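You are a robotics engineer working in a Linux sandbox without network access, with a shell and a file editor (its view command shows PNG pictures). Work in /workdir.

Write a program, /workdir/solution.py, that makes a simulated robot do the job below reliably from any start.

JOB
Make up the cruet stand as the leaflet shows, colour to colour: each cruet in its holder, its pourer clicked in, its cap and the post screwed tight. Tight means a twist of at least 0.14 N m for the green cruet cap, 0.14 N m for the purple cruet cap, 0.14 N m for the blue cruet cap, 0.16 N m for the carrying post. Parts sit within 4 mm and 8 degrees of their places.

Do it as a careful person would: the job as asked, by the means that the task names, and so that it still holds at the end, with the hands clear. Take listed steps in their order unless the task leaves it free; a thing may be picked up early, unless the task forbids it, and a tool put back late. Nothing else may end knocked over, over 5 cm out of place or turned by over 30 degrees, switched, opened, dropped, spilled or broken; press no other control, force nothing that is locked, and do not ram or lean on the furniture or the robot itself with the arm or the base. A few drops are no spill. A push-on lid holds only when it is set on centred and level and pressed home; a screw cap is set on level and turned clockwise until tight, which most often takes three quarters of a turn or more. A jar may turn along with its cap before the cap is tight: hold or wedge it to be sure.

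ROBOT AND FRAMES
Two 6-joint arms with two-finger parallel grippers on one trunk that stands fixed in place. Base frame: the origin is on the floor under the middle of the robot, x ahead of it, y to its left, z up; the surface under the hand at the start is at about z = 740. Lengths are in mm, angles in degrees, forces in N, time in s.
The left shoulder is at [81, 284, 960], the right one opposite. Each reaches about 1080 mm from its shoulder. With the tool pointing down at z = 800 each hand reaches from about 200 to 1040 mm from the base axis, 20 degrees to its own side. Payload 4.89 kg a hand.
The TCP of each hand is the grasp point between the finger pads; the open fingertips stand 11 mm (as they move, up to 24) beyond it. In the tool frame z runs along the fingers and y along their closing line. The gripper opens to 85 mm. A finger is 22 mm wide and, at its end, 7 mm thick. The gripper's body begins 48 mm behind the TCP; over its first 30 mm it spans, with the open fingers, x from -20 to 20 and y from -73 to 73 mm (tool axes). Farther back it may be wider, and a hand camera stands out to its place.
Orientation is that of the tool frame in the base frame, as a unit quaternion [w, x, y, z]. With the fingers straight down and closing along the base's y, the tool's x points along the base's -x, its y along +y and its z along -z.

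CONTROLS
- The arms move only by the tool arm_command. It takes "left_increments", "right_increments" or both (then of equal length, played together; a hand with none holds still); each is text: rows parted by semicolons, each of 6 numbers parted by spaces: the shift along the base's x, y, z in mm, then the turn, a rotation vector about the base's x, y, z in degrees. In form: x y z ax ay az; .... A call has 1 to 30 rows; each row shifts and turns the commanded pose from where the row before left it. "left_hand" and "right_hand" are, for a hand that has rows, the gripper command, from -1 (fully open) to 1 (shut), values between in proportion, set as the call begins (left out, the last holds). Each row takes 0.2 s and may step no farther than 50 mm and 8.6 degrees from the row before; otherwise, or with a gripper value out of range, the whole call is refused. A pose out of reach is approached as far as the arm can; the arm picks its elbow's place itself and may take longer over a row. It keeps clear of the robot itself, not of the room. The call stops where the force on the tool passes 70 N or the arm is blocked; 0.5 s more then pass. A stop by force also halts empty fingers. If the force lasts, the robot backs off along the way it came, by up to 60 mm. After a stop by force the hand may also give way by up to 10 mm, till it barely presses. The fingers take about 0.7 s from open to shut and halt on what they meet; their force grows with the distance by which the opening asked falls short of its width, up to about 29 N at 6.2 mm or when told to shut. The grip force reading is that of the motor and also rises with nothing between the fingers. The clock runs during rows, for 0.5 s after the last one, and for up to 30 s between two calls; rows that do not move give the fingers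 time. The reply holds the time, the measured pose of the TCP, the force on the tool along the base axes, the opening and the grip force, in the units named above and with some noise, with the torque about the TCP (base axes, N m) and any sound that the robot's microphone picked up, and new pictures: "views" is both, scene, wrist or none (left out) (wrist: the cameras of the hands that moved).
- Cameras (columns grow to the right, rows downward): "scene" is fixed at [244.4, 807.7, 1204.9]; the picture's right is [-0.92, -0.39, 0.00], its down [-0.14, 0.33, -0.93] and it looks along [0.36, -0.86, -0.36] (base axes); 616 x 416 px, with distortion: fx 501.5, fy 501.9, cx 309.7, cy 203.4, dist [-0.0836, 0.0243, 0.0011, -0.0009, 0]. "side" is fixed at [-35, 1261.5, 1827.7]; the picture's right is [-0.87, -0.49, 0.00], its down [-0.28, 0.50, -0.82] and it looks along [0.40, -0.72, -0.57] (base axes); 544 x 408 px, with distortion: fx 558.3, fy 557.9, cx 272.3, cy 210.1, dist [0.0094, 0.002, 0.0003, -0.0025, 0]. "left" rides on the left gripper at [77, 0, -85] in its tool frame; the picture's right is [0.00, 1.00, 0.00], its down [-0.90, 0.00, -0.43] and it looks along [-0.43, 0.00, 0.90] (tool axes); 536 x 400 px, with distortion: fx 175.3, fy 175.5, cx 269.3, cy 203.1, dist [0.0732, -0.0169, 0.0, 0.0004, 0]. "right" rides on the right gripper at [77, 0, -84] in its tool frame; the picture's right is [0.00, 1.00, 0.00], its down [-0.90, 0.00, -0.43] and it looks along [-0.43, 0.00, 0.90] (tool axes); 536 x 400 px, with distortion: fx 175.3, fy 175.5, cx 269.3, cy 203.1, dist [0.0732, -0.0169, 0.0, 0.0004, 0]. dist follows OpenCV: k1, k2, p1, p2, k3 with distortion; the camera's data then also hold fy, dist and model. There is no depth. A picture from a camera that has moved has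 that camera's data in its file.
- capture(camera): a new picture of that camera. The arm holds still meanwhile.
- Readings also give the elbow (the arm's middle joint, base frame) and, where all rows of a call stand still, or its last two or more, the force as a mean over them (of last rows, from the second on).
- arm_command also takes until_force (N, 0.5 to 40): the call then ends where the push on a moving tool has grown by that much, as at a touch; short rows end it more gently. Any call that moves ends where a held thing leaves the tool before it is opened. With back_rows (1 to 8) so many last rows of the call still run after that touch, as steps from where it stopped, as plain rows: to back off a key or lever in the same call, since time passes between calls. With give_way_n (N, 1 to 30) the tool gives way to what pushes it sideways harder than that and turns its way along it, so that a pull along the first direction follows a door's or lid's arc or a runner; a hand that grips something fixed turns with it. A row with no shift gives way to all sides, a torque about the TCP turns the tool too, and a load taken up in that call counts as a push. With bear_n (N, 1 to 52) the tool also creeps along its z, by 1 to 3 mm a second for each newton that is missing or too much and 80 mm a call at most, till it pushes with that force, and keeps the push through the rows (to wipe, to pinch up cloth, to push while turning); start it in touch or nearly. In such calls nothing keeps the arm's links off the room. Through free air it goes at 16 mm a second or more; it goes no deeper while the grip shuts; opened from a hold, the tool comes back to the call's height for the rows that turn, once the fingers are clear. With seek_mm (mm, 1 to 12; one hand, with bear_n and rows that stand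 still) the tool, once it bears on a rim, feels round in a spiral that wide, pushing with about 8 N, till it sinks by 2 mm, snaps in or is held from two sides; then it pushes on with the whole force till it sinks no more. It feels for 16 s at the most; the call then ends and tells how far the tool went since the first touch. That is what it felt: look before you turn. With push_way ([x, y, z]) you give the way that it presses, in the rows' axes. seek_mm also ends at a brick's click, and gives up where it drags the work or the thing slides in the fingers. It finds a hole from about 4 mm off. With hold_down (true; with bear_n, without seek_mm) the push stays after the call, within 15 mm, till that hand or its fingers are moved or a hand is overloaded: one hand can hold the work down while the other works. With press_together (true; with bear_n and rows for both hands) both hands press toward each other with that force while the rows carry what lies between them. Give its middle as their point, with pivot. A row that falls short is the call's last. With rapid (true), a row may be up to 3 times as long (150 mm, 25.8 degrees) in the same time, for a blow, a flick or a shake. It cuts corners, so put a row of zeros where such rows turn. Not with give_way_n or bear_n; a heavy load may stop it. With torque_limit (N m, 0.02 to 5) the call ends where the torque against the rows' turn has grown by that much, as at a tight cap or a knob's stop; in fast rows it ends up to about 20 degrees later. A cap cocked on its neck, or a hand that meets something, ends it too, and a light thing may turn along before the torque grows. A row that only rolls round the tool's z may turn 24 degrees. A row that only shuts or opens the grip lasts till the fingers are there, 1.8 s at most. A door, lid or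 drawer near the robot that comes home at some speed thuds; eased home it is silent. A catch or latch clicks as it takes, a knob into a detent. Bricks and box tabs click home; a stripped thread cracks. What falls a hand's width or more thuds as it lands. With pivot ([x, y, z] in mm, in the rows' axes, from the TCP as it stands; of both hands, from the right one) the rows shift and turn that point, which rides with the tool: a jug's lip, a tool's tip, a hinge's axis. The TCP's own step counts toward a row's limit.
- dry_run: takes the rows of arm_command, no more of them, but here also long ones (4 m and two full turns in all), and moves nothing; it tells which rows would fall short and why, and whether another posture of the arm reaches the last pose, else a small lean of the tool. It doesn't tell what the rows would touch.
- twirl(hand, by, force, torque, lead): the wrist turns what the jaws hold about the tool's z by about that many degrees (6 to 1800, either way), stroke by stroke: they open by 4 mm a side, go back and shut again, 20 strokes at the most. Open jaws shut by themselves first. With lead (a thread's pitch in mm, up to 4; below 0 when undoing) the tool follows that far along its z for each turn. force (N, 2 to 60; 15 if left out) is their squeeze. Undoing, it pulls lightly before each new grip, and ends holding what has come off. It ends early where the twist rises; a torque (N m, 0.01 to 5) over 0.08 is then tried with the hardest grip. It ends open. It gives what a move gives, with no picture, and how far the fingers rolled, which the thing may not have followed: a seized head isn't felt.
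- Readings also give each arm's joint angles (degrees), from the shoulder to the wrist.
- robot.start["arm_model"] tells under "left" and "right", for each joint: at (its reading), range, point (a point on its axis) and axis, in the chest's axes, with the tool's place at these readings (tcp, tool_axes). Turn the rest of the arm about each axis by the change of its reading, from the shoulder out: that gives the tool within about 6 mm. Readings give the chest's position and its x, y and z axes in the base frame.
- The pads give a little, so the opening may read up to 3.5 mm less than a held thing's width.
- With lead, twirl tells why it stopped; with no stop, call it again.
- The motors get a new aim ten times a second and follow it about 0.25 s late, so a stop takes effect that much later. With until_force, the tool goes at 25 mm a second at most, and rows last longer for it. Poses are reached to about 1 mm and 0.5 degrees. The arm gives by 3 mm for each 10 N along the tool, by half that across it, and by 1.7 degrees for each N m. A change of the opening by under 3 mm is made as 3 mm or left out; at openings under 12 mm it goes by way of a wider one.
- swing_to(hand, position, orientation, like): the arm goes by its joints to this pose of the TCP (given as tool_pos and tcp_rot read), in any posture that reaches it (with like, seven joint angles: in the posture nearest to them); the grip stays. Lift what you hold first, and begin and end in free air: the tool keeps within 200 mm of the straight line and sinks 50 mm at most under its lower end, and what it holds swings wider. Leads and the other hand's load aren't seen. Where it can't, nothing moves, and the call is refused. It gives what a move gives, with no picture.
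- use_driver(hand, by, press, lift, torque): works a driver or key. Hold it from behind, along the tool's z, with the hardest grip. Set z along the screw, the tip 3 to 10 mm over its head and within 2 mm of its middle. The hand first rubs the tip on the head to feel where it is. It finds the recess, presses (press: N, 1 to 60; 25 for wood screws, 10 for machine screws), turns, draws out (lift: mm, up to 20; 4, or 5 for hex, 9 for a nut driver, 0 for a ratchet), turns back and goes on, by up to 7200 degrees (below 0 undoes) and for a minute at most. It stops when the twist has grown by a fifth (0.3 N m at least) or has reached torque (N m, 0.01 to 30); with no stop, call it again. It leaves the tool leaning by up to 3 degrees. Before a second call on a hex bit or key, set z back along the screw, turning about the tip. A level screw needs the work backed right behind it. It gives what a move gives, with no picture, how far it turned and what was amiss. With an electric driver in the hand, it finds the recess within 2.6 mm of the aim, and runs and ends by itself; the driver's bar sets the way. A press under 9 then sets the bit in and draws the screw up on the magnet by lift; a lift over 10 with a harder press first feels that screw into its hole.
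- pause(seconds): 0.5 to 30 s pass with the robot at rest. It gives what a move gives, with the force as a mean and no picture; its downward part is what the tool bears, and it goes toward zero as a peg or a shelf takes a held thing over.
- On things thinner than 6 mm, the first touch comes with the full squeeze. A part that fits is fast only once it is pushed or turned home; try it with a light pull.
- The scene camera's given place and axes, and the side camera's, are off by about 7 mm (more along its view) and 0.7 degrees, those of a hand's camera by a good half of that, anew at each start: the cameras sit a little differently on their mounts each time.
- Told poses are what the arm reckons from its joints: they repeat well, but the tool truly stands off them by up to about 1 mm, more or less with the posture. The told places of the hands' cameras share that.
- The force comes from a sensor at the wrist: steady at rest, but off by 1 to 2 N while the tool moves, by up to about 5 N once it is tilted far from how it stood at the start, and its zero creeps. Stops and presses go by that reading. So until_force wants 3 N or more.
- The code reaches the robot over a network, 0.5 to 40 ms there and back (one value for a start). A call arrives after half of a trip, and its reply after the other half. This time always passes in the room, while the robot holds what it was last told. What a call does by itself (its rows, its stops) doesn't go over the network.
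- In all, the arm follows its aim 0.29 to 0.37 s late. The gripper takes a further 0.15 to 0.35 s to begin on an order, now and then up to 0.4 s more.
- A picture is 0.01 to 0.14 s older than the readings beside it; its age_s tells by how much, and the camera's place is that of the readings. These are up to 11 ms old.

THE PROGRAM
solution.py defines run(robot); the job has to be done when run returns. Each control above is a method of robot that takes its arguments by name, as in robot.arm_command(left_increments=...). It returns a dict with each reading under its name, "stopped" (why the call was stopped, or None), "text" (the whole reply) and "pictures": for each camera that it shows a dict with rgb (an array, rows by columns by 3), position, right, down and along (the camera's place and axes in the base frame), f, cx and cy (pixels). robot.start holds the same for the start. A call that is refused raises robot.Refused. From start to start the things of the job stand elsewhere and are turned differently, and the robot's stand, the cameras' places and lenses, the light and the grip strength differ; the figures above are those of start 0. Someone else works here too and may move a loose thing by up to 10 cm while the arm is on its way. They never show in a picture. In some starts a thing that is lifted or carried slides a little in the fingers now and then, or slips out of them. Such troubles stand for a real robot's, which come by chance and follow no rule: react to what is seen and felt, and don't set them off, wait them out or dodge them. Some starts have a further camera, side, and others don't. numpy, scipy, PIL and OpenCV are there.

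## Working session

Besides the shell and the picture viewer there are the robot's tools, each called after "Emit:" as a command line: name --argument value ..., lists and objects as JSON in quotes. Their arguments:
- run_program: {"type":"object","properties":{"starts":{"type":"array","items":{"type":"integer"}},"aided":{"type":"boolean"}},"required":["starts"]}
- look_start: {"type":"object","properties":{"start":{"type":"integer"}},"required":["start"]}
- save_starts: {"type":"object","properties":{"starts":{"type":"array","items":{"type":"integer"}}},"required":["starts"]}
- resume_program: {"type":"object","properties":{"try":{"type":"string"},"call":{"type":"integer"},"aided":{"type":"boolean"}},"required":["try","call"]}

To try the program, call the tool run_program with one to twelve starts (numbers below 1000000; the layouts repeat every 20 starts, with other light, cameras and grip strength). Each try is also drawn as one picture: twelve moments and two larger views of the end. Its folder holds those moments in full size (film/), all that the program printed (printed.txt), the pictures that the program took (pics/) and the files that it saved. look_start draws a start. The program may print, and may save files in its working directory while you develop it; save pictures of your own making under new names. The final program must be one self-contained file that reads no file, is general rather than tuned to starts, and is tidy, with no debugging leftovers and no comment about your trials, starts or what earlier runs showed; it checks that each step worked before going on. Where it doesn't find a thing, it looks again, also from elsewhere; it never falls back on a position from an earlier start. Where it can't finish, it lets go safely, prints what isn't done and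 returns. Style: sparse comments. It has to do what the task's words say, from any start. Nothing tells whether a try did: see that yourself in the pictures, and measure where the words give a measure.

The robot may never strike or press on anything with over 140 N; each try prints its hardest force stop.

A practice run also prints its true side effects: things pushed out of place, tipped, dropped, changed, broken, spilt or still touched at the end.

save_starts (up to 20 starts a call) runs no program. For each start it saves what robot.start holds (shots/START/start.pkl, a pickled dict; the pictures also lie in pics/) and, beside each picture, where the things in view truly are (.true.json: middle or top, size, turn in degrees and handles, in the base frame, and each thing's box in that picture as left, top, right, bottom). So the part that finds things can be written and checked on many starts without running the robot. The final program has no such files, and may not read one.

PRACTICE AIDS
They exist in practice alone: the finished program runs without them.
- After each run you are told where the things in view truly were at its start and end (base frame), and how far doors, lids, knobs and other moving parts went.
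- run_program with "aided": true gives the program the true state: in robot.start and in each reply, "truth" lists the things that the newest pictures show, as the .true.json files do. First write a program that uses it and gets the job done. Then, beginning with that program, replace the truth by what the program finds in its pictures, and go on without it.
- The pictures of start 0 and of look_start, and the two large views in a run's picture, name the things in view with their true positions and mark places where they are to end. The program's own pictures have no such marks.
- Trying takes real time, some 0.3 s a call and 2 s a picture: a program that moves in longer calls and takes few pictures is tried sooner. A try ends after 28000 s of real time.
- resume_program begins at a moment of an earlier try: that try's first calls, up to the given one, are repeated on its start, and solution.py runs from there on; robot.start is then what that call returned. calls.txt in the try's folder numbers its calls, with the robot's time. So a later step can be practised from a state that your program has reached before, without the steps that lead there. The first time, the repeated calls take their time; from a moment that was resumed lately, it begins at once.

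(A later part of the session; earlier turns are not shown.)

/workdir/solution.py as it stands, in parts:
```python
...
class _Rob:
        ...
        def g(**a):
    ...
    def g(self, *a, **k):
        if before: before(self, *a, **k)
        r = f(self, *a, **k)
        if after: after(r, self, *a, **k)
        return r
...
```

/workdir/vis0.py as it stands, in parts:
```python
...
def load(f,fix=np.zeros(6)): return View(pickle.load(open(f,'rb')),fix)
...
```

View /workdir/runs/010_start60/film.png

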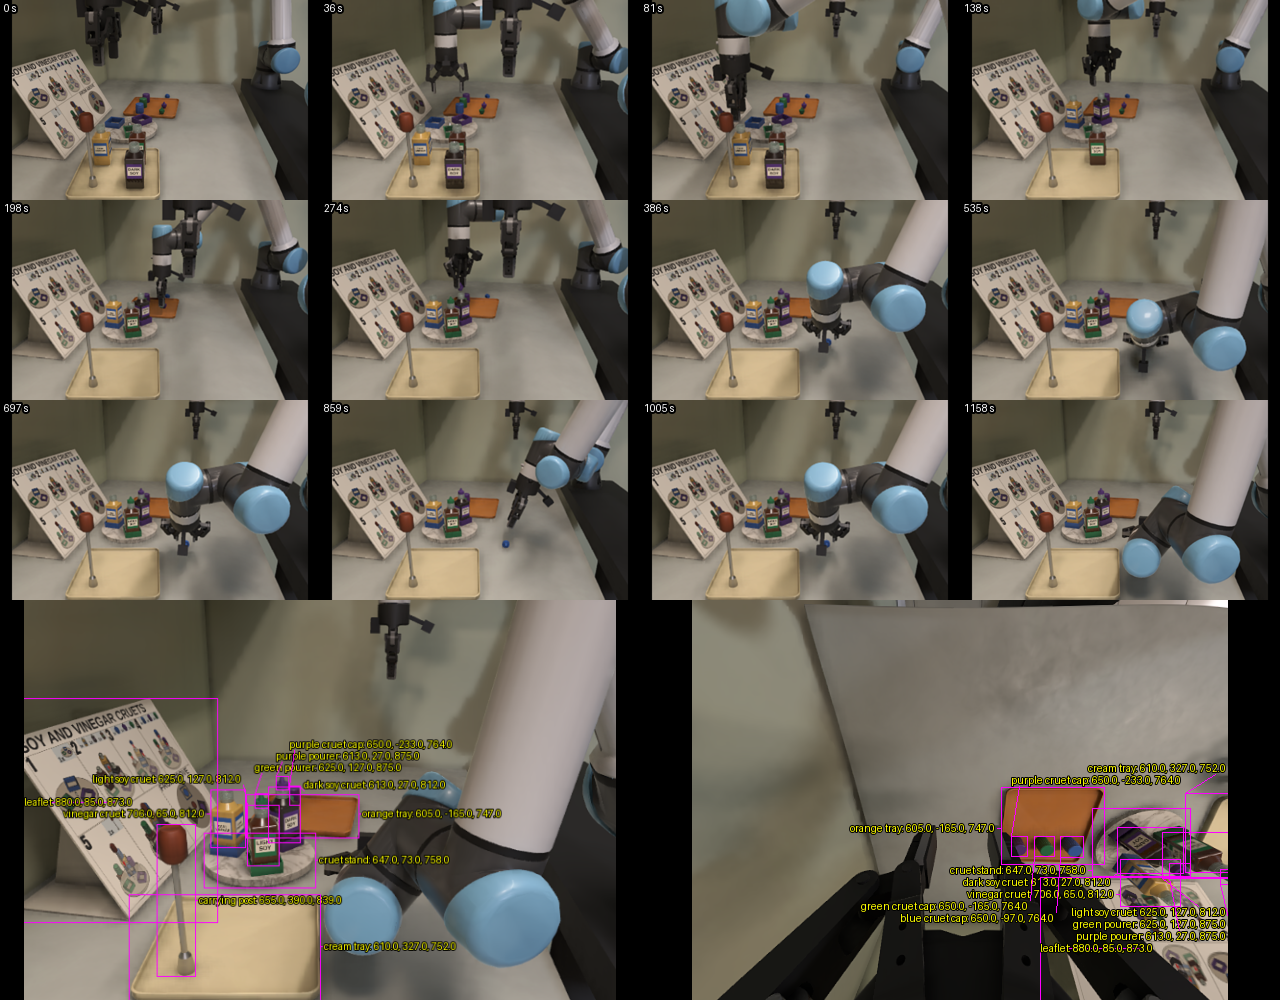

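```bash
cd /workdir && cut -c1-170 runs/010_start60/log.txt | sed -n '151,400p' | grep -v "fit blue pourer" | head -150
```

```text
 390.3   feel False at [434.8 160.7 767.5] from goal [ 0.4 -0.4  0.3] F [0.  0.8 2.2]
 392.4   took blue pourer left yaw -91 tilt 40 w 22.9 load [-7.6  0.  28.4] call 268
 393.9       fit-held blue pourer [66] q 0.83 moved [-0.3 -0.   0.7] rot [0.  0.2 0. ] err [-0.3  0.6 -1.1] tilt 89/90
 403.9   feel True at [439.6 175.1 763.6] from goal [ 1.4 -1.5 19.7] F [ 0.  -0.4  3.7]
 405.2    TRUTH blue pourer [440.0, 161.0, 752.0] -> [431.0, 161.0, 751.0] 90
 406.9    TRUTH blue pourer [431.0, 161.0, 751.0] -> [426.0, 162.0, 752.0] 90
 414.7     search blue pourer [67, 68] q 0.82 alt 0.47 err [ 0.6  0.  -0.4] tilt 89/90 cpu 0.2
 424.2   feel False at [425.  173.1 766.9] from goal [-1.9 -0.2  0.3] F [0.1 0.7 1.8]
 426.2   took blue pourer left yaw -91 tilt 40 w 22.9 load [-9.  -0.  28.7] call 293
 427.8       fit-held blue pourer [71] q 0.87 moved [-0.1  0.   0.1] rot [ 0.  -0.1  0. ] err [-0.1  0.5 -1.2] tilt 89/89
 437.7   feel True at [437.8 177.3 763.5] from goal [-0.4 -0.4 20.5] F [-2.6  1.4 10.3]
 439.6    TRUTH blue pourer [438.0, 163.0, 752.0] -> [438.0, 162.0, 752.0] 90
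 449.2     search blue pourer [72, 73] q 0.85 alt 0.43 err [ 0.2  0.6 -0.5] tilt 89/90 cpu 0.2
 458.7   feel False at [438.8 171.9 766.1] from goal [ 0.2 -2.  -0.4] F [-0.4  0.6  1.8]
 460.9   took blue pourer left yaw -92 tilt 40 w 22.9 load [-8.1 -0.1 27. ] call 318
 462.4       fit-held blue pourer [76] q 0.88 moved [-0.2 -0.   0.2] rot [0. 0. 0.] err [-0.6  0.7 -0.8] tilt 90/90
 472.4   feel True at [439.3 174.3 763.5] from goal [ 1.  -1.6 20.9] F [-2.2  0.6  8.8]
 474.1    TRUTH blue pourer [439.0, 162.0, 752.0] -> [440.0, 160.0, 752.0] 90
 483.9     search blue pourer [77, 78] q 0.87 alt 0.48 err [-0.2  0.8  0.1] tilt 89/90 cpu 0.2
 493.4   feel False at [441.1 171.6 766.9] from goal [ 1.  -0.5 -0.2] F [0.  0.7 1.5]
 495.6   took blue pourer left yaw -91 tilt 40 w 22.6 load [-8.8 -0.  28.5] call 343
 497.1       fit-held blue pourer [81] q 0.96 moved [ 0.  -0.   0.3] rot [ 0.  -0.1  0. ] err [-0.2  0.9 -0.4] tilt 90/90
 507.1   feel True at [439.9 176.6 763.5] from goal [ 1.7 -0.9 20.5] F [-0.5 -0.5  4.1]
 518.3     search blue pourer [82, 83] q 0.85 alt 0.53 err [0.1 0.3 0. ] tilt 89/90 cpu 0.2
 527.8   feel False at [440.6 173.7 766.9] from goal [ 0.2  0.2 -0.1] F [-0.2  0.4  1.9]
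 529.4   took blue pourer left yaw -92 tilt 40 w 22.6 load [-9.2 -0.  29. ] call 368
 530.9       fit-held blue pourer [86] q 0.95 moved [0.2 0.  0.5] rot [ 0.  -0.3  0. ] err [ 0.1  0.4 -0.7] tilt 90/90
 540.9   feel True at [439.9 177.7 763.7] from goal [ 1.7 -0.4 20.7] F [-0.2  0.1  4.6]
 542.1    TRUTH blue pourer [440.0, 163.0, 752.0] -> [440.0, 163.0, 752.0] 90
 551.9     search blue pourer [87, 88] q 0.80 alt 0.49 err [ 0.3  0.1 -0.4] tilt 89/90 cpu 0.2
 561.4   feel False at [439.6 174.2 766.4] from goal [-0.6 -0.2 -0.2] F [0.1 0.  1.3]
 563.4   took blue pourer left yaw -89 tilt 40 w 22.6 load [-9.4 -0.  28.5] call 393
 564.9       fit-held blue pourer [91] q 0.92 moved [ 0.1 -0.   0.9] rot [-0.  -0.1  0. ] err [-0.5 -0.2 -1.1] tilt 90/90
 574.9   feel True at [438.3 177.  763.5] from goal [ 0.  -0.8 21. ] F [-1.7 -1.3  8.6]
 576.6    TRUTH blue pourer [438.0, 163.0, 752.0] -> [438.0, 162.0, 752.0] 90
 578.4 TROUBLE the blue pourer could not be picked up call 405
 587.9     search blue pourer [92, 93] q 0.86 alt 0.49 err [0.4 0.5 0.1] tilt 89/90 cpu 0.2
 597.4   feel False at [439.9 173.4 766.9] from goal [ 1.2 -0.4 -0.2] F [-0.3  0.5  1.4]
 599.6   took blue pourer left yaw -91 tilt 40 w 22.6 load [-8.6 -0.  28.6] call 419
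 601.1       fit-held blue pourer [96] q 0.98 moved [0.1 0.  0.6] rot [ 0.  -0.1  0. ] err [-0.1  0.7 -0.6] tilt 90/90
 611.0   feel True at [439.8 176.5 763.7] from goal [ 1.6 -1.  20.4] F [-0.7  0.6  4.9]
 622.1     search blue pourer [97, 98] q 0.83 alt 0.49 err [0.4 0.2 0.6] tilt 89/90 cpu 0.2
 631.6   feel False at [440.9 172.8 766.8] from goal [ 0.3 -0.7  0.1] F [-0.5  0.7  1.9]
 633.8   took blue pourer left yaw -91 tilt 40 w 22.6 load [-8.6 -0.1 28.5] call 444
 635.3       fit-held blue pourer [101] q 0.89 moved [ 0.1 -0.   0.6] rot [ 0.  -0.1  0. ] err [ 0.3  0.2 -1. ] tilt 90/90
 645.3   feel True at [439.1 176.  763.8] from goal [ 0.8 -1.4 20.6] F [-2.4  0.5 11.1]
 647.1    TRUTH blue pourer [439.0, 162.0, 752.0] -> [439.0, 162.0, 752.0] 90
 656.8     search blue pourer [102, 103] q 0.87 alt 0.49 err [ 0.4 -0.1  0.3] tilt 89/90 cpu 0.2
 666.3   feel False at [439.5 174.  766.5] from goal [ 0.1  0.8 -0.8] F [-0.1  0.5  1.7]
 668.5   took blue pourer left yaw -90 tilt 40 w 22.6 load [-10.   -0.   29.2] call 469
 670.0       fit-held blue pourer [106] q 0.94 moved [ 0.2 -0.   1.2] rot [ 0.  -0.1 -0. ] err [ 0.4 -0.3 -1.7] tilt 90/90
 680.1   feel True at [440.1 179.2 763.6] from goal [ 1.9  0.4 21. ] F [-0.8  0.4  4.3]
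 681.4    TRUTH blue pourer [440.0, 164.0, 752.0] -> [440.0, 163.0, 752.0] 90
 691.1     search blue pourer [107, 108] q 0.85 alt 0.50 err [ 0.5  0.3 -0.1] tilt 89/90 cpu 0.1
 700.6   feel False at [440.2 173.5 766.5] from goal [-0.4 -1.1 -0.4] F [-0.3  0.3  1.4]
 702.1   took blue pourer left yaw -90 tilt 40 w 22.6 load [-9.  -0.  28.5] call 494
 703.6       fit-held blue pourer [111] q 0.85 moved [-0.1  0.   0.7] rot [ 0. -0.  0.] err [-0.2  0.1 -1.4] tilt 89/90
 713.6   feel True at [438.9 176.5 763.5] from goal [ 0.7 -1.1 20.7] F [-1.6 -1.  10.5]
 715.4    TRUTH blue pourer [439.0, 163.0, 752.0] -> [439.0, 162.0, 752.0] 90
 725.1     search blue pourer [112, 113] q 0.83 alt 0.51 err [-0.1  0.6  0.4] tilt 89/90 cpu 0.2
 734.6   feel False at [439.9 173.2 767.3] from goal [ 0.8 -0.7 -0.1] F [-0.3 -0.1  1.6]
 736.8   took blue pourer left yaw -91 tilt 40 w 22.6 load [-8.5  0.  28.7] call 519
 738.3       fit-held blue pourer [116] q 0.94 moved [-0.2  0.   0.3] rot [0.  0.1 0. ] err [-0.2  0.7 -0.7] tilt 89/91
 748.3   feel True at [439.7 176.4 763.5] from goal [ 1.5 -1.1 20.1] F [-1.  -0.5  5.1]
 749.6    TRUTH blue pourer [440.0, 162.0, 752.0] -> [440.0, 161.0, 752.0] 90
 759.2     search blue pourer [117, 118] q 0.87 alt 0.49 err [ 0.1  0.8 -0. ] tilt 89/90 cpu 0.2
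 768.7   feel False at [440.4 171.4 767.3] from goal [ 0.2 -1.7  0.3] F [ 0.2 -0.3  1.4]
 770.2   took blue pourer left yaw -91 tilt 40 w 22.6 load [-7.7 -0.  28.2] call 544
 771.7       fit-held blue pourer [121] q 0.82 moved [-0.1 -0.   0.7] rot [0. 0. 0.] err [ 0.4 -0.3 -1. ] tilt 89/90
 781.7   feel True at [439.9 175.  763.7] from goal [ 1.7 -1.6 20. ] F [-0.3 -0.3  3.6]
 792.5     search blue pourer [122, 123] q 0.85 alt 0.47 err [0.2 0.1 0.9] tilt 89/90 cpu 0.2
 802.0   feel False at [439.6 173.1 766.3] from goal [-0.8 -0.3 -0.6] F [-0.3 -0.5  1.6]
 804.0   took blue pourer left yaw -91 tilt 40 w 22.6 load [-9.3 -0.  28.4] call 569
 805.5       fit-held blue pourer [126] q 0.94 moved [-0.  0.  1.] rot [-0.   0.1  0. ] err [-0.4 -0.4 -1.6] tilt 89/90
 815.6   feel True at [439.2 177.3 763.6] from goal [ 1.  -0.4 21.1] F [-3.3  0.1 10.7]
 817.3    TRUTH blue pourer [439.0, 163.0, 752.0] -> [439.0, 162.0, 752.0] 90
 827.0     search blue pourer [127, 128] q 0.85 alt 0.48 err [ 0.8  0.7 -0.1] tilt 89/90 cpu 0.2
 836.5   feel False at [440.  173.6 766.4] from goal [-0.  -0.4 -0.5] F [-0.6 -0.1  1.7]
 838.5   took blue pourer left yaw -91 tilt 40 w 22.6 load [-9.3  0.  28.3] call 594
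 840.0       fit-held blue pourer [131] q 0.99 moved [ 0.1  0.  -0. ] rot [-0.  -0.1 -0. ] err [ 0.2  1.5 -1.3] tilt 90/90
 850.0   feel True at [439.8 177.6 763.6] from goal [ 1.6 -0.1 21.1] F [-0.9 -0.2  4.4]
 851.3    TRUTH blue pourer [440.0, 163.0, 752.0] -> [440.0, 163.0, 752.0] 90
 853.0 TROUBLE the blue pourer could not be picked up call 606
 861.5     search blue pourer [132, 133] q 0.85 alt 0.50 err [-0.2 -0.2  0.3] tilt 89/90 cpu 0.2
 871.0   feel False at [440.  172.4 767.5] from goal [-0.  -1.7  0.2] F [-0.5  0.   1.9]
 873.6   took blue pourer left yaw -91 tilt 40 w 22.9 load [-7.5 -0.  27.8] call 619
 875.1       fit-held blue pourer [136] q 0.92 moved [ 0.  -0.   1.2] rot [0.  0.1 0. ] err [-0.2 -0.3 -1.6] tilt 89/90
 885.2   feel True at [439.4 174.4 763.6] from goal [ 1.2 -1.7 20. ] F [-0.5 -1.2  4.4]
 896.1     search blue pourer [137, 138] q 0.86 alt 0.50 err [-0.3 -0.1  0.8] tilt 89/90 cpu 0.2
 905.6   feel False at [439.3 172.4 766.3] from goal [-0.5 -0.8 -0.5] F [ 0.  -0.4  1.6]
 907.9   took blue pourer left yaw -91 tilt 40 w 22.6 load [-8.8 -0.  28. ] call 644
 909.4       fit-held blue pourer [141] q 0.93 moved [-0.1  0.   1. ] rot [-0.   0.1 -0. ] err [ 0.4 -0.5 -1.4] tilt 89/90
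 919.3   feel True at [438.7 176.2 763.6] from goal [ 0.5 -0.9 20.8] F [-3.2 -1.5  8.7]
 921.1    TRUTH blue pourer [439.0, 163.0, 752.0] -> [439.0, 162.0, 752.0] 90
 930.8     search blue pourer [142, 143] q 0.84 alt 0.53 err [ 0.   0.2 -0.1] tilt 89/90 cpu 0.2
 940.3   feel False at [438.7 174.7 767.1] from goal [-0.3  1.3  0.2] F [-0.5 -0.8  1.7]
 942.5   took blue pourer left yaw -90 tilt 40 w 22.6 load [-10.   -0.1  29.9] call 669
 944.0       fit-held blue pourer [146] q 0.93 moved [-0. -0.  0.] rot [-0.  -0.1  0. ] err [-0.   0.5 -0.8] tilt 89/90
 954.0   feel True at [439.8 179.7 763.7] from goal [ 1.5  0.4 20.7] F [-0.5 -0.9  4.2]
 955.4    TRUTH blue pourer [440.0, 164.0, 752.0] -> [440.0, 163.0, 752.0] 90
 965.1     search blue pourer [147, 148] q 0.85 alt 0.52 err [ 0.2  0.2 -0.1] tilt 89/90 cpu 0.2
 974.6   feel False at [439.2 173.  766.7] from goal [-1.2 -1.4 -0.2] F [-0.6 -0.7  1.4]
 976.6   took blue pourer left yaw -91 tilt 40 w 22.6 load [-8.2 -0.  27.7] call 694
 978.1       fit-held blue pourer [151] q 0.97 moved [-0.  -0.   0.5] rot [0.  0.1 0. ] err [ 0.5  0.3 -1.1] tilt 89/90
 988.1   feel True at [437.8 174.6 763.7] from goal [-0.4 -1.9 20.8] F [-3.3 -1.7  9.2]
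 989.9    TRUTH blue pourer [438.0, 162.0, 752.0] -> [438.0, 161.0, 752.0] 90
 999.6     search blue pourer [152, 153] q 0.87 alt 0.46 err [ 0.4  0.2 -0.2] tilt 89/90 cpu 0.2
1009.1   feel False at [439.8 173.4 765.9] from goal [ 1.1  0.9 -0.9] F [-0.3 -0.1  1.9]
1011.3   took blue pourer left yaw -91 tilt 40 w 22.6 load [-10.4  -0.   28.7] call 719
1012.8       fit-held blue pourer [156] q 0.98 moved [-0.2  0.  -0.1] rot [-0.   0.1 -0. ] err [ 0.4  0.5 -0.6] tilt 89/89
1022.7   feel True at [440.5 179.7 763.5] from goal [ 2.3  1.  21.6] F [-0.2 -1.9  5. ]
1024.0    TRUTH blue pourer [441.0, 164.0, 752.0] -> [441.0, 157.0, 753.0] 64
1033.8     search blue pourer [157, 158] q 0.57 alt 0.50 err [ 0.7 -0.1 -0.1] tilt 89/64 cpu 0.2
1043.7   feel False at [444.5 169.1 768. ] from goal [-0.8  1.5  0.1] F [-0.5 -0.9  1.3]
1045.9   took blue pourer left yaw -108 tilt 40 w 24.4 load [-10.1   0.1  29.1] call 744
1047.4       fit-held blue pourer [161] q 0.78 moved [ 0.5 -0.   0.6] rot [ 0.  -0.6  0. ] err [ 1.1 -0.1 -1.4] tilt 90/66
1057.8   feel True at [438.5 180.8 763.7] from goal [ 0.3  2.  21.3] F [-2.2 -1.6  7.7]
1059.5    TRUTH blue pourer [438.0, 166.0, 752.0] -> [438.0, 169.0, 752.0] 90
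1069.3     search blue pourer [162, 163] q 0.84 alt 0.49 err [ 0.1  0.3 -0.2] tilt 89/90 cpu 0.2
1078.4   feel False at [436.  180.2 766.2] from goal [ 0.8  0.  -0.6] F [-0.4  0.   1.8]
1080.0   took blue pourer left yaw -75 tilt 40 w 22.9 load [-9.7 -0.1 28.3] call 769
1081.5       fit-held blue pourer [166] q 0.84 moved [0.4 0.  0.2] rot [-0.  -0.4 -0. ] err [-0.4  0.6 -1.1] tilt 90/90
1091.7   feel True at [439.6 177.5 763.5] from goal [ 1.3 -0.4 21.4] F [-2.5 -1.9  9.3]
1093.4    TRUTH blue pourer [440.0, 163.0, 752.0] -> [440.0, 156.0, 753.0] 64
1103.2     search blue pourer [167, 168] q 0.64 alt 0.51 err [ 0.8  1.1 -0.7] tilt 100/64 cpu 0.2
1113.2   feel False at [445.3 166.9 766.7] from goal [ 0.1 -0.6 -0.9] F [-0.7 -0.9  1.6]
1115.2   took blue pourer left yaw -113 tilt 40 w 23.7 load [-11.2   0.1  25.8] call 794
1116.8       fit-held blue pourer [171] q 0.81 moved [0.1 0.  0.2] rot [ 0.  -0.1 -0. ] err [ 0.8  1.  -1.6] tilt 101/64
1120.3     stopped: stopped in row 6 (left hand): the force on the tool passed its limit at 165 N (the readings are from after the stop); the commanded pose is now the me
1120.3 TROUBLE the left arm was stopped on its way call 798
1120.9     stopped: stopped in row 1 (left hand): the force on the tool passed its limit at 92 N (the readings are from after the stop); the commanded pose is now the mea
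1120.9 TROUBLE the left arm was stopped on its way call 799
1126.0     stopped: stopped in row 3 (left hand): the force on the tool passed its limit at 82 N (the readings are from after the stop); the commanded pose is now the mea
1126.0   feel True at [437.7 167.4 771.1] from goal [-0.3  1.  17. ] F [ 0.7 -2.7  7.2]
1126.5    TRUTH blue pourer [437.0, 151.0, 761.0] -> [441.0, 151.0, 754.0] 62
1126.5     stopped: stopped in row 1 (left hand): the force on the tool passed its limit at 70 N (the readings are from after the stop); the commanded pose is now the mea
1128.2    TRUTH blue pourer [441.0, 151.0, 754.0] -> [434.0, 150.0, 753.0] 65
1136.3     search blue pourer [172, 173] q 0.63 alt 0.62 err [ 0.8  0.5 -1.2] tilt 118/65 cpu 0.2
1146.0   feel False at [435.9 161.9 767.6] from goal [-0.4  0.1  0.2] F [-0.2 -0.5  1.7]
1147.5   took blue pourer left yaw -97 tilt 40 w 24.1 load [-11.7  -0.   23.5] call 818
1149.0       fit-held blue pourer [176] q 0.58 moved [-0.3  0.  -1.1] rot [-0.   2.9  0. ] err [ 0.4  1.2 -1. ] tilt 115/66
1152.7     stopped: stopped in row 5 (left hand): the force on the tool passed its limit at 122 N (the readings are from after the stop); the commanded pose is now the me
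1152.7 TROUBLE the left arm was stopped on its way call 822
1156.5     stopped: stopped in row 5 (left hand): the force on the tool passed its limit at 266 N (the readings are from after the stop); the commanded pose is now the me
1156.5 TROUBLE the left arm was stopped on its way call 825
1157.1     stopped: stopped in row 1 (left hand): the force on the tool passed its limit at 145 N (the readings are from after the stop); the commanded pose is now the me
1157.8     stopped: stopped in row 1 (left hand): the force on the tool passed its limit at 84 N (the readings are from after the stop); the commanded pose is now the mea
1157.8 END cpu 24
```

```bash
cd /workdir && cut -c1-170 runs/010_start61/log.txt | grep -v "  fit .* moved \[0. 0. 0.\]" | sed -n '/MOUNT green pourer/,$p' | head -130
```

```text
 169.3 MOUNT green pourer call 113
 182.8     search green pourer [34, 35] q 0.84 alt 0.58 err [-1.7 -0.   0.7] tilt 0/0 cpu 0.2
 182.8       fit blue cap [34, 35] q 0.79 moved [-0.8 -0.1  0.1] rot [0. 0. 0.] err [-1.1  0.8 -0.8] tilt 0/0
 182.8       fit green cap [34, 35] q 0.91 moved [-0.6 -0.8  0. ] rot [0. 0. 0.] err [-0.6  0.3 -0.8] tilt 0/0
 182.8       fit blue pourer [34, 35] q 0.83 moved [-1.3  0.4  0.2] rot [0. 0. 0.] err [-1.4  0.1  0.6] tilt 89/90
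 182.8       fit purple pourer [34, 35] q 0.89 moved [-1.4 -0.3  0.5] rot [0. 0. 0.] err [-1.1  0.3  0.4] tilt 0/0
 189.2   feel False at [ 602.7 -195.7  777. ] from goal [-0.6  1.3 -1.2] F [-0.5  0.3  0.6]
 189.2       fit green pourer [37] q 0.76 moved [-0.2  0.2 -0. ] rot [0. 0. 0.] err [-1.9  0.2  0.7] tilt 0/0
 189.2       fit green pourer [34, 35, 37] q 0.78 moved [-0.1  0.1  0. ] rot [0. 0. 0.] err [-1.8  0.1  0.8] tilt 0/0
 190.7   took green pourer right yaw 0 tilt 0 w 22.8 load [-0.5  0.  32.9] call 128
 197.9       fit-held green pourer [39] q 0.71 moved [-0.   0.   0.2] rot [-0.   0.1 -0. ] err [-1.3 -1.   0. ] tilt 0/0
 197.9       fit stand [39] q 0.70 moved [ 0.1 -0.4  0. ] rot [ 0.   0.  -0.5] err [-0.6 -0.1 -0.7] tilt 0/0
 197.9       fit green cruet [38, 39] q 0.45 moved [3.3 1.1 0. ] rot [0. 0. 0.] err [ 2.4  1.7 -0.2] tilt 0/0
 197.9   aim [592.   42.4 893.2] yaw 30 tilt 0 load err [-1.3 -1.   0.3] tilt 0/0 base err [ 2.4  1.7 -0.2] tilt 0/0
 200.6   feel True at [591.1  43.6 902.3] from goal [-1.7  2.5 21.1] F [-0.2  0.2  0.4]
 207.5       fit-held green pourer [41] q 0.97 moved [-0.   0.  -0.1] rot [ 0.  -0.3  0. ] err [-1.7 -0.4  0.2] tilt 0/0
 207.5       fit stand [41] q 0.61 moved [0.5 0.1 0. ] rot [ 0.   0.  -0.3] err [-0.  -0.  -0.7] tilt 0/0
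 207.5       fit green cruet [40, 41] q 0.55 moved [-0.9 -0.4  0. ] rot [0. 0. 0.] err [ 2.3  1.5 -0.2] tilt 0/0
 207.5   aim [591.9  42.3 893.2] yaw 30 tilt 0 load err [-1.7 -0.4  0.1] tilt 0/0 base err [ 2.3  1.5 -0.2] tilt 0/0
 210.3   feel True at [592.3  42.3 902.1] from goal [ 0.9  0.1 20.9] F [-0.4 -0.1  0.7]
 217.2       fit-held green pourer [43] q 0.83 moved [-0.1 -0.   0.1] rot [-0.  -0.6 -0. ] err [-1.3 -0.9  0.6] tilt 0/1
 217.2       fit stand [43] q 0.64 moved [-0.3 -0.4  0. ] rot [0. 0. 0.] err [-0.4 -0.4 -0.7] tilt 0/0
 217.2       fit green cruet [42, 43] q 0.70 moved [-3.8 -2.   0. ] rot [0. 0. 0.] err [-1.9 -0.9 -0.2] tilt 0/0
 217.2   aim [587.7  39.9 893.2] yaw 30 tilt 0 load err [-1.4 -0.9  0.7] tilt 0/1 base err [-1.9 -0.9 -0.2] tilt 0/0
 220.5   feel True at [588.5  39.7 894.6] from goal [-0.9 -0.4 13.4] F [-1.1  0.1  1. ]
 226.9   feel True at [589.4  40.3 903.4] from goal [0.4 0.3 7.9] F [-0.8  0.5  1.1]
 230.9     heard: snap
 232.7   clicked at 24 N
 238.4       fit stand [44, 45] q 0.70 moved [-0.7 -0.5  0. ] rot [0.  0.  0.7] err [-1.1 -1.  -0.7] tilt 0/0
 238.4       fit green pourer [44, 45] q 0.95 moved [ 1.   0.3 -0. ] rot [0. 0. 0.] err [-0.9 -0.6 -1.2] tilt 0/0
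 238.4 MOUNT purple pourer call 171
 245.4     search purple pourer [46, 47] q 0.82 alt 0.64 err [-1.8  0.2  0.6] tilt 0/0 cpu 0.2
 245.4       fit blue cap [46, 47] q 0.77 moved [-0.1  0.1 -0.3] rot [0. 0. 0.] err [-1.2  0.9 -1.1] tilt 0/0
 245.4       fit green cap [46, 47] q 0.77 moved [-1.   0.7  0.1] rot [0. 0. 0.] err [-1.6  1.  -0.7] tilt 0/0
 245.4       fit purple cap [46, 47] q 0.83 moved [-0.6 -0.4 -0.1] rot [0. 0. 0.] err [-0.   0.1 -1.1] tilt 0/0
 245.4       fit blue pourer [46, 47] q 0.84 moved [-0.5 -0.4 -0.3] rot [0. 0. 0.] err [-1.9 -0.3  0.3] tilt 89/90
 251.5   feel False at [ 603.6 -265.6  777.6] from goal [ 0.4 -0.8 -0.5] F [-0.9  0.9  0.7]
 251.5       fit purple pourer [49] q 0.74 moved [-0.4  0.1  0.2] rot [0. 0. 0.] err [-2.2  0.3  0.9] tilt 0/0
 251.5       fit purple pourer [46, 47, 49] q 0.79 moved [-0.3  0.1  0.2] rot [0. 0. 0.] err [-2.1  0.2  0.8] tilt 0/0
 253.1   took purple pourer right yaw 0 tilt 0 w 22.8 load [ 0.6 -0.  33.4] call 184
 259.9       fit-held purple pourer [51] q 0.73 moved [0.1 0.  1. ] rot [ 0.   0.8 -0. ] err [-1.4  0.5 -0.8] tilt 0/0
 259.9       fit stand [51] q 0.79 moved [-0.1  1.2  0. ] rot [0.  0.  0.4] err [-1.2  0.2 -0.7] tilt 0/0
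 259.9       fit purple cruet [50, 51] q 0.68 moved [ 3.7 -1.6  0. ] rot [0. 0. 0.] err [ 2.2 -1.4 -0.2] tilt 0/0
 259.9   aim [593.7 -61.7 893.7] yaw -30 tilt 0 load err [-1.3  0.5  0.1] tilt 0/0 base err [ 2.2 -1.4 -0.2] tilt 0/0
 262.6   feel True at [594.4 -62.3 902.4] from goal [ 0.9 -1.4 20.7] F [-1.   0.4  1.2]
 269.5       fit-held purple pourer [53] q 0.86 moved [ 0.1 -0.   0.5] rot [ 0.   0.3 -0. ] err [-1.5  0.7 -0.5] tilt 0/0
 269.5       fit stand [53] q 0.60 moved [-0.6 -0.5  0. ] rot [ 0.   0.  -0.3] err [-1.8 -0.3 -0.7] tilt 0/0
 269.5       fit purple cruet [52, 53] q 0.79 moved [ 0.7 -0.4  0. ] rot [0. 0. 0.] err [ 1.9 -2.2 -0.2] tilt 0/0
 269.5   aim [593.5 -62.5 893.7] yaw -30 tilt 0 load err [-1.4  0.7  0. ] tilt 0/0 base err [ 1.9 -2.2 -0.2] tilt 0/0
 272.4   feel True at [593.7 -62.6 902.4] from goal [ 0.5  0.1 20.7] F [-1.1  0.5  0.9]
 279.3       fit-held purple pourer [55] q 0.84 moved [0.1 0.  0.7] rot [0.  0.4 0. ] err [-1.9  1.1 -1. ] tilt 0/1
 279.3       fit stand [55] q 0.42 moved [ 3.2 -0.4  0. ] rot [0.  0.  2.2] err [ 1.4 -0.6 -0.7] tilt 0/0
 279.3       fit purple cruet [54, 55] q 0.70 moved [-4.9  1.3  0. ] rot [0. 0. 0.] err [ 2.3 -2.2 -0.2] tilt 0/0
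 279.3   aim [593.9 -62.5 893.7] yaw -30 tilt 0 load err [-1.8  1.  -0.3] tilt 0/1 base err [ 2.3 -2.2 -0.2] tilt 0/0
 282.0   feel True at [595.4 -62.  902.4] from goal [-0.8  1.  20.7] F [-0.8  0.5  0.9]
 285.5   feel True at [594.9 -61.1 902.4] from goal [ 0.2 -0.  20.7] F [-1.2  0.6  1. ]
 289.5   feel True at [592.5 -61.3 895.3] from goal [-1.2 -0.6 13.6] F [-0.9  1.1  1.8]
 296.2   feel True at [592.5 -61.1 903.4] from goal [ 0.5 -0.1  7.7] F [-0.2  0.2  1. ]
 299.2     heard: snap
 300.8   clicked at 19 N
 306.6       fit stand [56, 57] q 0.60 moved [-3.1  0.3  0. ] rot [ 0.   0.  -1.6] err [-1.6 -0.3 -0.7] tilt 0/0
 306.6       fit purple pourer [56, 57] q 0.89 moved [-3.2  1.8 -0.2] rot [0. 0. 0.] err [-0.9 -0.4 -1.4] tilt 0/0
 306.6 MOUNT blue pourer call 232
 313.1     search blue pourer [58, 59] q 0.93 alt 0.60 err [-2.6 -0.2  0.1] tilt 89/90 cpu 0.2
 313.1       fit green cap [58, 59] q 0.93 moved [-0.  -0.5 -0.2] rot [0. 0. 0.] err [-1.7  0.5 -0.9] tilt 0/0
 313.1     search purple cap [58, 59] q 0.00 alt 0.00 err [-0.   0.1 -1.1] tilt 0/0 cpu 0.0
 320.9   feel False at [ 560.5 -286.2  770.2] from goal [ 0.1 -0.  -0.6] F [-0.9  0.5  0.3]
 320.9       fit blue pourer [61] q 0.84 moved [0.6 0.6 0.1] rot [0. 0. 0.] err [-2.   0.5  0.2] tilt 89/90
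 320.9       fit blue pourer [58, 59, 61] q 0.84 moved [ 0.4  0.1 -0.4] rot [0. 0. 0.] err [-2.2 -0.1 -0.3] tilt 89/90
 326.6    TRUTH green cruet cap [700.0, -265.0, 764.0] -> [675.0, -182.0, 764.0] 0
 326.6    TRUTH purple cruet cap [700.0, -333.0, 764.0] -> [712.0, -238.0, 764.0] 0
 326.6    TRUTH blue cruet cap [700.0, -197.0, 764.0] -> [643.0, -130.0, 764.0] 0
 326.6    TRUTH orange tray [655.0, -265.0, 747.0] -> [639.0, -227.0, 747.0] 0
 326.6   took blue pourer right yaw -69 tilt 0 w 31.6 load [ 0.1 14.5 15.9] call 245
 327.8    TRUTH green cruet cap [675.0, -182.0, 764.0] -> [675.0, -183.0, 771.0] 7
 327.8    TRUTH purple cruet cap [712.0, -238.0, 764.0] -> [711.0, -238.0, 770.0] 7
 327.8    TRUTH blue cruet cap [643.0, -130.0, 764.0] -> [643.0, -130.0, 773.0] 7
 327.8    TRUTH orange tray [639.0, -227.0, 747.0] -> [637.0, -228.0, 761.0] 7
 331.3    TRUTH green cruet cap [675.0, -183.0, 771.0] -> [671.0, -187.0, 764.0] 0
 331.3    TRUTH purple cruet cap [711.0, -238.0, 770.0] -> [697.0, -244.0, 764.0] 0
 331.3    TRUTH blue cruet cap [643.0, -130.0, 773.0] -> [644.0, -129.0, 764.0] 0
 331.3    TRUTH orange tray [637.0, -228.0, 761.0] -> [628.0, -223.0, 747.0] 0
 334.5   feel True at [ 409.5 -150.7  764.1] from goal [-0.6  0.6  5.5] F [-0.5  0.5  0. ]
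 335.8    TRUTH blue pourer [414.0, -151.0, 752.0] -> [413.0, -154.0, 752.0] 90
 342.7     search blue pourer [62, 63] q 0.81 alt 0.54 err [-1.8 -0.5 -0.5] tilt 89/90 cpu 0.2
 350.9   feel False at [ 414.1 -164.6  767.2] from goal [0.8 1.  0.7] F [-0.4 -0.5 -0.4]
 350.9       fit blue pourer [65] q 0.82 moved [ 0.8 -0.5 -0.9] rot [0. 0. 0.] err [-0.9 -1.  -1.5] tilt 89/90
 350.9       fit blue pourer [62, 63, 65] q 0.81 moved [ 0.8 -0.1 -1. ] rot [0. 0. 0.] err [-1.  -0.6 -1.5] tilt 89/90
 352.4   took blue pourer right yaw 100 tilt 40 w 22.8 load [-8.8  0.1 28.1] call 263
 353.8       fit-held blue pourer [66] q 0.75 moved [-0.  -0.   0.5] rot [-0. -0. -0.] err [ 0.1 -0.5 -1.5] tilt 90/90
 363.3   feel True at [ 412.1 -177.1  763.8] from goal [ 2.   0.1 21.2] F [-0.4  0.1  4.7]
 365.1    TRUTH blue pourer [412.0, -164.0, 752.0] -> [409.0, -163.0, 752.0] 90
 374.5     search blue pourer [67, 68] q 0.81 alt 0.51 err [-2.8 -0.2 -0.6] tilt 89/90 cpu 0.2
 383.6   feel False at [ 406.9 -174.7  765.9] from goal [ 0.5 -0.2 -0.5] F [-0.8  0.1 -0.2]
 383.6       fit blue pourer [70] q 0.76 moved [ 1.  -0.6 -1.3] rot [0. 0. 0.] err [-1.8 -0.9 -1.9] tilt 89/90
 383.6       fit blue pourer [67, 68, 70] q 0.78 moved [ 0.9 -0.3 -1.2] rot [0. 0. 0.] err [-1.9 -0.5 -1.8] tilt 89/90
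 385.6   took blue pourer right yaw 91 tilt 40 w 22.4 load [-9.5  0.1 28.6] call 288
 387.1       fit-held blue pourer [71] q 0.88 moved [ 0.1 -0.   0.8] rot [-0. -0. -0.] err [ 0.1  0.  -1.6] tilt 90/90
 396.4   feel True at [ 412.1 -178.8  763.8] from goal [ 2.  -0.8 21.4] F [-0.5  0.3  4.4]
 398.5    TRUTH blue pourer [412.0, -165.0, 752.0] -> [412.0, -164.0, 752.0] 90
 407.8     search blue pourer [72, 73] q 0.81 alt 0.52 err [-2.3  0.3 -0.1] tilt 89/90 cpu 0.2
 416.9   feel False at [ 408.  -173.4  766.6] from goal [-1.6  1.6 -0.3] F [-0.5  0.3 -0.7]
 416.9       fit blue pourer [75] q 0.76 moved [ 1.6 -0.6 -1.4] rot [0. 0. 0.] err [-0.8 -0.3 -1.5] tilt 89/90
 416.9       fit blue pourer [72, 73, 75] q 0.74 moved [ 1.4 -0.3 -1.5] rot [0. 0. 0.] err [-0.9 -0.  -1.6] tilt 89/90
 418.4    TRUTH blue pourer [412.0, -164.0, 752.0] -> [408.0, -163.0, 751.0] 90
 418.4   took blue pourer right yaw 90 tilt 40 w 22.8 load [-7.8  0.  27.9] call 313
 419.8       fit-held blue pourer [76] q 0.77 moved [-0.1  0.   0. ] rot [ 0. -0.  0.] err [ 0.2 -1.1 -0.6] tilt 90/90
 421.1     off [-1.5  2.  -0.4] at [ 408.5 -174.4  799.4]
 431.3   feel True at [ 410.7 -176.   763.8] from goal [ 0.7  0.4 20.5] F [0.2 0.6 2.5]
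 432.5    TRUTH blue pourer [411.0, -163.0, 752.0] -> [411.0, -163.0, 752.0] 90
 441.6     search blue pourer [77, 78] q 0.81 alt 0.50 err [-2.   0.3 -0.5] tilt 89/90 cpu 0.2
 450.8   feel False at [ 409.8 -172.7  767.2] from goal [0.7 1.2 0.7] F [-0.6  0.1  0.3]
 450.8       fit blue pourer [80] q 0.75 moved [ 1.  -0.6 -1.1] rot [0. 0. 0.] err [-1.  -0.3 -1.5] tilt 89/90
 450.8       fit blue pourer [77, 78, 80] q 0.78 moved [ 0.9 -0.2 -1.2] rot [0. 0. 0.] err [-1.1  0.2 -1.7] tilt 89/90
 452.2   took blue pourer right yaw 91 tilt 40 w 22.4 load [-7.8 -0.  28.6] call 340
 453.6       fit-held blue pourer [81] q 0.84 moved [-0.   0.   0.4] rot [ 0. -0.  0.] err [-0.3  0.7 -1.5] tilt 90/90
 462.9   feel True at [ 411.7 -176.5  763.9] from goal [ 1.7  0.4 20.2] F [ 0.1 -0.2  4.1]
 473.9     search blue pourer [82, 83] q 0.80 alt 0.50 err [-2.8  0.1 -0.1] tilt 89/90 cpu 0.2
 482.9   feel False at [ 408.8 -174.3  766.7] from goal [-0.6 -0.1 -0.2] F [ 0.   0.4 -0.4]
 482.9       fit blue pourer [85] q 0.81 moved [ 1.9 -0.6 -1.5] rot [0. 0. 0.] err [-0.9 -0.5 -1.6] tilt 89/90
 482.9       fit blue pourer [82, 83, 85] q 0.72 moved [ 1.7 -0.4 -1.6] rot [0. 0. 0.] err [-1.1 -0.3 -1.8] tilt 89/90
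 485.0   took blue pourer right yaw 91 tilt 40 w 22.8 load [-8.9  0.1 29.1] call 365
 486.4       fit-held blue pourer [86] q 0.68 moved [-0.   0.   0.4] rot [ 0.  -0.1  0. ] err [-0.6  0.3 -1.6] tilt 90/90
 495.7   feel True at [ 410.9 -178.1  764. ] from goal [ 0.8 -0.1 20.8] F [0.1 0.6 5.1]
 497.4    TRUTH blue pourer [411.0, -164.0, 752.0] -> [417.0, -163.0, 752.0] 90
 506.6     search blue pourer [87, 88] q 0.81 alt 0.53 err [-2.2 -0.2 -0.5] tilt 89/90 cpu 0.1
 515.7   feel False at [ 414.4 -174.2  766.4] from goal [-0.8  0.3 -0.1] F [-0.1  0.3 -0.4]
 515.7       fit blue pourer [90] q 0.77 moved [ 1.  -0.7 -1.1] rot [0. 0. 0.] err [-1.2 -0.9 -1.7] tilt 89/90
 515.7       fit blue pourer [87, 88, 90] q 0.77 moved [ 0.9 -0.2 -1.1] rot [0. 0. 0.] err [-1.3 -0.4 -1.6] tilt 89/90
 517.8   took blue pourer right yaw 92 tilt 40 w 23.1 load [-9.2  0.  28.6] call 390
```

```bash
cd /workdir && ls -l --time-style=full-iso runs/010_start60/s001.pkl runs/010_start60/s050.pkl runs/010_start60/s176.pkl runs/010_start60/film.png runs/010_start61/s001.pkl runs/010_start61/film.png solution.py | cut -c24-; head -c 1500 runs/010_start60/calls.txt; echo; grep -E "fit stand \[(5|9)," runs/010_start61/log.txt; du -sh runs; df -h . | tail -1
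python - <<'E'
import json,glob,numpy as np
for s in range(20):
    T={}
    for f in glob.glob(f'shots/{s}/pics/*.true.json'):
        d=json.load(open(f)); d=d if isinstance(d,list) else d.get('things',d)
        for t in d: T[t['name']]=t
    if s==0: print(T['blue pourer'])
    tr=T['orange tray']; p=T['blue pourer']; g=lambda t:np.array(t.get('centre',t.get('middle')))
    a=np.radians(tr['yaw']+90); R=np.array([[np.cos(a),np.sin(a)],[-np.sin(a),np.cos(a)]])
    print(s,g(p),p['yaw'],p.get('tilt'),'tray',g(tr)[:2],tr['yaw'],'rel',np.round(R@(g(p)-g(tr))[:2]),'stand',g(T['cruet stand'])[:2],'cream',g(T['cream tray'])[:2], 'others',[ (n,t.get('tilt')) for n,t in T.items() if t.get('tilt',0)>3 and n not in('blue pourer','leaflet')])
E
```

```text
t 1320672 1970-01-01 00:00:00.000000000 +0000 runs/010_start60/film.png
t  308828 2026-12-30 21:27:34.849382405 +0000 runs/010_start60/s001.pkl
t  339037 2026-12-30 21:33:52.089752015 +0000 runs/010_start60/s050.pkl
t  296311 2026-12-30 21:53:35.417610693 +0000 runs/010_start60/s176.pkl
t 1266808 1970-01-01 00:00:00.000000000 +0000 runs/010_start61/film.png
t  281337 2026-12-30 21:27:35.249387671 +0000 runs/010_start61/s001.pkl
t   56715 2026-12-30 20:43:52.374668570 +0000 solution.py
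1 2.5 s arm_command
2 3.6 s arm_command
3 5.5 s arm_command
4 5.6 s capture
5 7.5 s arm_command
6 8.8 s arm_command
7 8.8 s capture
8 9.9 s arm_command
9 12.6 s arm_command
10 13.7 s arm_command
11 15.6 s arm_command
12 15.7 s capture
13 17.6 s arm_command
14 18.9 s arm_command
15 18.9 s capture
16 24.1 s arm_command
17 25.4 s arm_command
18 25.4 s capture
19 28.7 s arm_command
20 30.6 s arm_command
21 30.6 s capture
22 36.4 s arm_command
23 36.4 s capture
24 39.9 s arm_command
25 41.0 s arm_command
26 41.1 s capture
27 43.6 s arm_command
28 47.5 s arm_command
29 50.8 s arm_command
30 52.3 s arm_command
31 52.3 s capture
32 55.6 s arm_command
33 57.5 s arm_command
34 57.6 s capture
35 63.3 s arm_command
36 63.3 s capture
37 66.9 s arm_command
38 68.0 s arm_command
39 68.0 s capture
40 74.6 s arm_command
41 76.8 s arm_command
42 76.8 s capture
43 78.5 s arm_command
44 79.6 s arm_command
45 79.6 s capture
46 81.4 s arm_command
47 82.5 s arm_command
48 82.5 s capture
49 83.7 s arm_command
50 87.8 s arm_command
51 87.8 s capture
52 90.0 s arm_command
53 91.4 s arm_command
54 95.1 s arm_command
55 95.1 s capture
56 96.5 s arm_command
57 99.6 s arm_command
58 100.9 s arm_command
59 102.6 s arm_command
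60 104.3 s arm_command
61 104.3 s capture
62 106.0 s arm_command
63 107.1 s arm_command
64 107.1 s capture
65 110.2 s arm_command
66 110.2 s capture
67 111.9 s arm_command
68 113.0 s arm_command
69 113.0 s capture
70 114.9 s arm_command
71 116.0 s arm_command
72 116.0 s capture
73 117
  39.5       fit stand [5, 6, 7, 8] q 0.79 moved [ 2.8  5.6 -1.4] rot [ 0.   0.  -1.4] err [-1.2 -0.7 -1.4] tilt 0/0
  65.4       fit stand [9, 10, 11, 12] q 0.78 moved [0.5 1.2 0.7] rot [ 0.   0.  -0.1] err [-0.6  0.5 -0.7] tilt 0/0
867M	runs
/dev/vda        252G  2.3G   79G   3% /
{'name': 'blue pourer', 'centre': [559.0, -314.0, 751.0], 'size': [23.0, 23.0, 29.0], 'yaw': 126.0, 'tilt': 90, 'foot_top_z': [740.0, 763.0], 'box': [-14, 134, -3, 145]}
0 [ 559. -314.  751.] 126.0 90 tray [ 605. -165.] -90.0 rel [ -46. -149.] stand [647.  73.] cream [610. 327.] others []
1 [ 563. -286.  755.] -70.0 90 tray [ 655. -265.] -90.0 rel [-92. -21.] stand [619. -10.] cream [669. 263.] others []
2 [ 578. -347.  755.] -56.0 90 tray [ 664. -307.] -86.0 rel [-89. -34.] stand [606. -52.] cream [655. 185.] others []
3 [ 541. -349.  755.] -30.0 90 tray [ 605. -259.] -93.0 rel [-59. -93.] stand [602. -11.] cream [605. 241.] others []Traceback (most recent call last):
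  File "<stdin>", line 10, in <module>
KeyError: 'cream tray'
```

```bash
cd /workdir && python - <<'E'
import json,glob,numpy as np
for s in range(20):
    T={}
    for f in glob.glob(f'shots/{s}/pics/*.true.json'):
        d=json.load(open(f)); d=d if isinstance(d,list) else d.get('things',d)
        for t in d: T[t['name']]=t
    g=lambda n:np.array(T[n]['centre']) if n in T else np.full(3,np.nan)
    if 'blue pourer' not in T: print(s,'no pourer'); continue
    tr=T['orange tray']; p=T['blue pourer']
    a=np.radians(tr['yaw']+90); R=np.array([[np.cos(a),np.sin(a)],[-np.sin(a),np.cos(a)]])
    print(s,g('blue pourer'),p['yaw'],p.get('tilt'),'tray',g('orange tray')[:2],tr['yaw'],'rel',np.round(R@(g('blue pourer')-g('orange tray'))[:2]),'stand',g('cruet stand')[:2],'cream',g('cream tray')[:2], [ (n,t.get('tilt')) for n,t in T.items() if t.get('tilt',0)>3 and n not in('blue pourer','leaflet')])
E
cat reach.py | head -60
```

```text
0 [ 559. -314.  751.] 126.0 90 tray [ 605. -165.] -90.0 rel [ -46. -149.] stand [647.  73.] cream [610. 327.] []
1 [ 563. -286.  755.] -70.0 90 tray [ 655. -265.] -90.0 rel [-92. -21.] stand [619. -10.] cream [669. 263.] []
2 [ 578. -347.  755.] -56.0 90 tray [ 664. -307.] -86.0 rel [-89. -34.] stand [606. -52.] cream [655. 185.] []
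3 [ 541. -349.  755.] -30.0 90 tray [ 605. -259.] -93.0 rel [-59. -93.] stand [602. -11.] cream [605. 241.] []
4 [ 501. -296.  751.] 158.0 90 tray [ 765. -259.] -92.0 rel [-263.  -46.] stand [783. -14.] cream [nan nan] []
5 [ 697. -342.  755.] 119.0 90 tray [ 755. -265.] -90.0 rel [-58. -77.] stand [732. -33.] cream [788. 256.] []
6 [ 548. -304.  755.] 52.0 90 tray [ 627. -219.] -87.0 rel [-83. -81.] stand [651.  19.] cream [605. 300.] []
7 [ 465. -434.  751.] -23.0 90 tray [ 616. -304.] -95.0 rel [-139. -143.] stand [599. -62.] cream [606. 193.] []
8 [ 668. -447.  751.] -23.0 90 tray [ 705. -315.] -90.0 rel [ -37. -132.] stand [741. -61.] cream [717. 194.] []
9 [ 620. -447.  755.] 126.0 90 tray [ 705. -365.] -90.0 rel [-85. -82.] stand [ 642. -114.] cream [nan nan] []
10 [ 657. -392.  755.] -170.0 90 tray [ 714. -314.] -93.0 rel [-53. -81.] stand [702. -57.] cream [705. 185.] []
11 [ 500. -362.  751.] -47.0 90 tray [ 655. -315.] -90.0 rel [-155.  -47.] stand [679. -79.] cream [664. 185.] []
12 [ 466. -378.  751.] -84.0 90 tray [ 608. -280.] -100.0 rel [-123. -121.] stand [631. -10.] cream [603. 240.] []
13 [ 627. -320.  751.] 155.0 90 tray [ 755. -315.] -90.0 rel [-128.   -5.] stand [741. -54.] cream [767. 190.] []
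14 [ 604. -263.  751.] 36.0 90 tray [ 755. -215.] -90.0 rel [-151.  -48.] stand [705.  36.] cream [759. 282.] []
15 [ 527. -316.  755.] 55.0 90 tray [ 606. -268.] -98.0 rel [-72. -59.] stand [581.   2.] cream [617. 249.] []
16 [ 564. -313.  751.] -92.0 90 tray [ 780. -278.] -85.0 rel [-218.  -16.] stand [689. -13.] cream [755. 235.] []
17 [ 619. -358.  751.] -91.0 90 tray [ 652. -212.] -90.0 rel [ -33. -146.] stand [676.  26.] cream [654. 295.] []
18 [ 456. -276.  751.] 169.0 90 tray [ 606. -214.] -89.0 rel [-151.  -59.] stand [638.  48.] cream [611. 306.] []
19 [ 477. -362.  751.] 95.0 90 tray [ 655. -315.] -90.0 rel [-178.  -47.] stand [632. -66.] cream [663. 205.] []
import pickle,json,glob,numpy as np
np.set_printoptions(precision=1,suppress=True,linewidth=170)
st=pickle.load(open('shots/0/start.pkl','rb'))
print(st.keys())
for h in('left','right'):
    m=st['arm_model'][h]
    print(h,m if not isinstance(m,dict) else {k:v for k,v in m.items() if k!='joints'})
def truth(s):
    th={}
    for f in glob.glob(f'shots/{s}/pics/*.true.json'):
        for t in json.load(open(f))['things']: th[t['name']]=t
    return th
for s in range(20):
    T=truth(s); c=np.array(T['cruet stand']['centre'][:2]); y=T['cruet stand']['yaw']
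    H=[c+58*np.array([np.cos(np.radians(y+90+a)),np.sin(np.radians(y+90+a))]) for a in(0,120,240)]
    dl=lambda p:np.linalg.norm(np.array(p[:2])-[81,284]); dr=lambda p:np.linalg.norm(np.array(p[:2])-[81,-284])
    print(s,c,'L holders',np.array([dl(p) for p in H]),'R',np.array([dr(p) for p in H]),'stand L %.0f'%dl(c),'post L %.0f'%dl(T['carrying post']['centre']),'cruets',np.array([dl(t['centre']) for n,t in T.items() if n.endswith('cruet')]),'caps',max(dr(t['centre']) for n,t in T.items() if n.endswith('cap')).round())
```

```bash
cd /workdir && cat > sv.py <<'E'
# sv.py out scale cols run n1 n2 ... : montage of saved shots (rotated so that ahead is up)
import sys,pickle,cv2,numpy as np
out,sc,cols,run=sys.argv[1],float(sys.argv[2]),int(sys.argv[3]),sys.argv[4]
crop=None; ims=[]
for a in sys.argv[5:]:
    if a.startswith('crop='): crop=[int(x) for x in a[5:].split(',')]; continue
    if a.startswith('run='): run=a[4:]; continue
    d=pickle.load(open(f'runs/{run}/s{int(a):03d}.pkl','rb')); im=cv2.imdecode(d['rgb'],1)[...,::-1]
    if crop: im=im[crop[1]:crop[3],crop[0]:crop[2]]
    im=np.ascontiguousarray(cv2.resize(im,None,fx=sc,fy=sc,interpolation=cv2.INTER_CUBIC)); cv2.putText(im,a,(4,16),0,.55,(0,255,255),1); ims.append(im)
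while len(ims)%cols: ims.append(ims[0]*0)
cv2.imwrite(out,np.vstack([np.hstack(ims[i:i+cols]) for i in range(0,len(ims),cols)]))
E
python sv.py v/a.png 1.2 3 010_start61 crop=90,60,450,330 58 59 61 50 51 55
```

```text
(no output)
```

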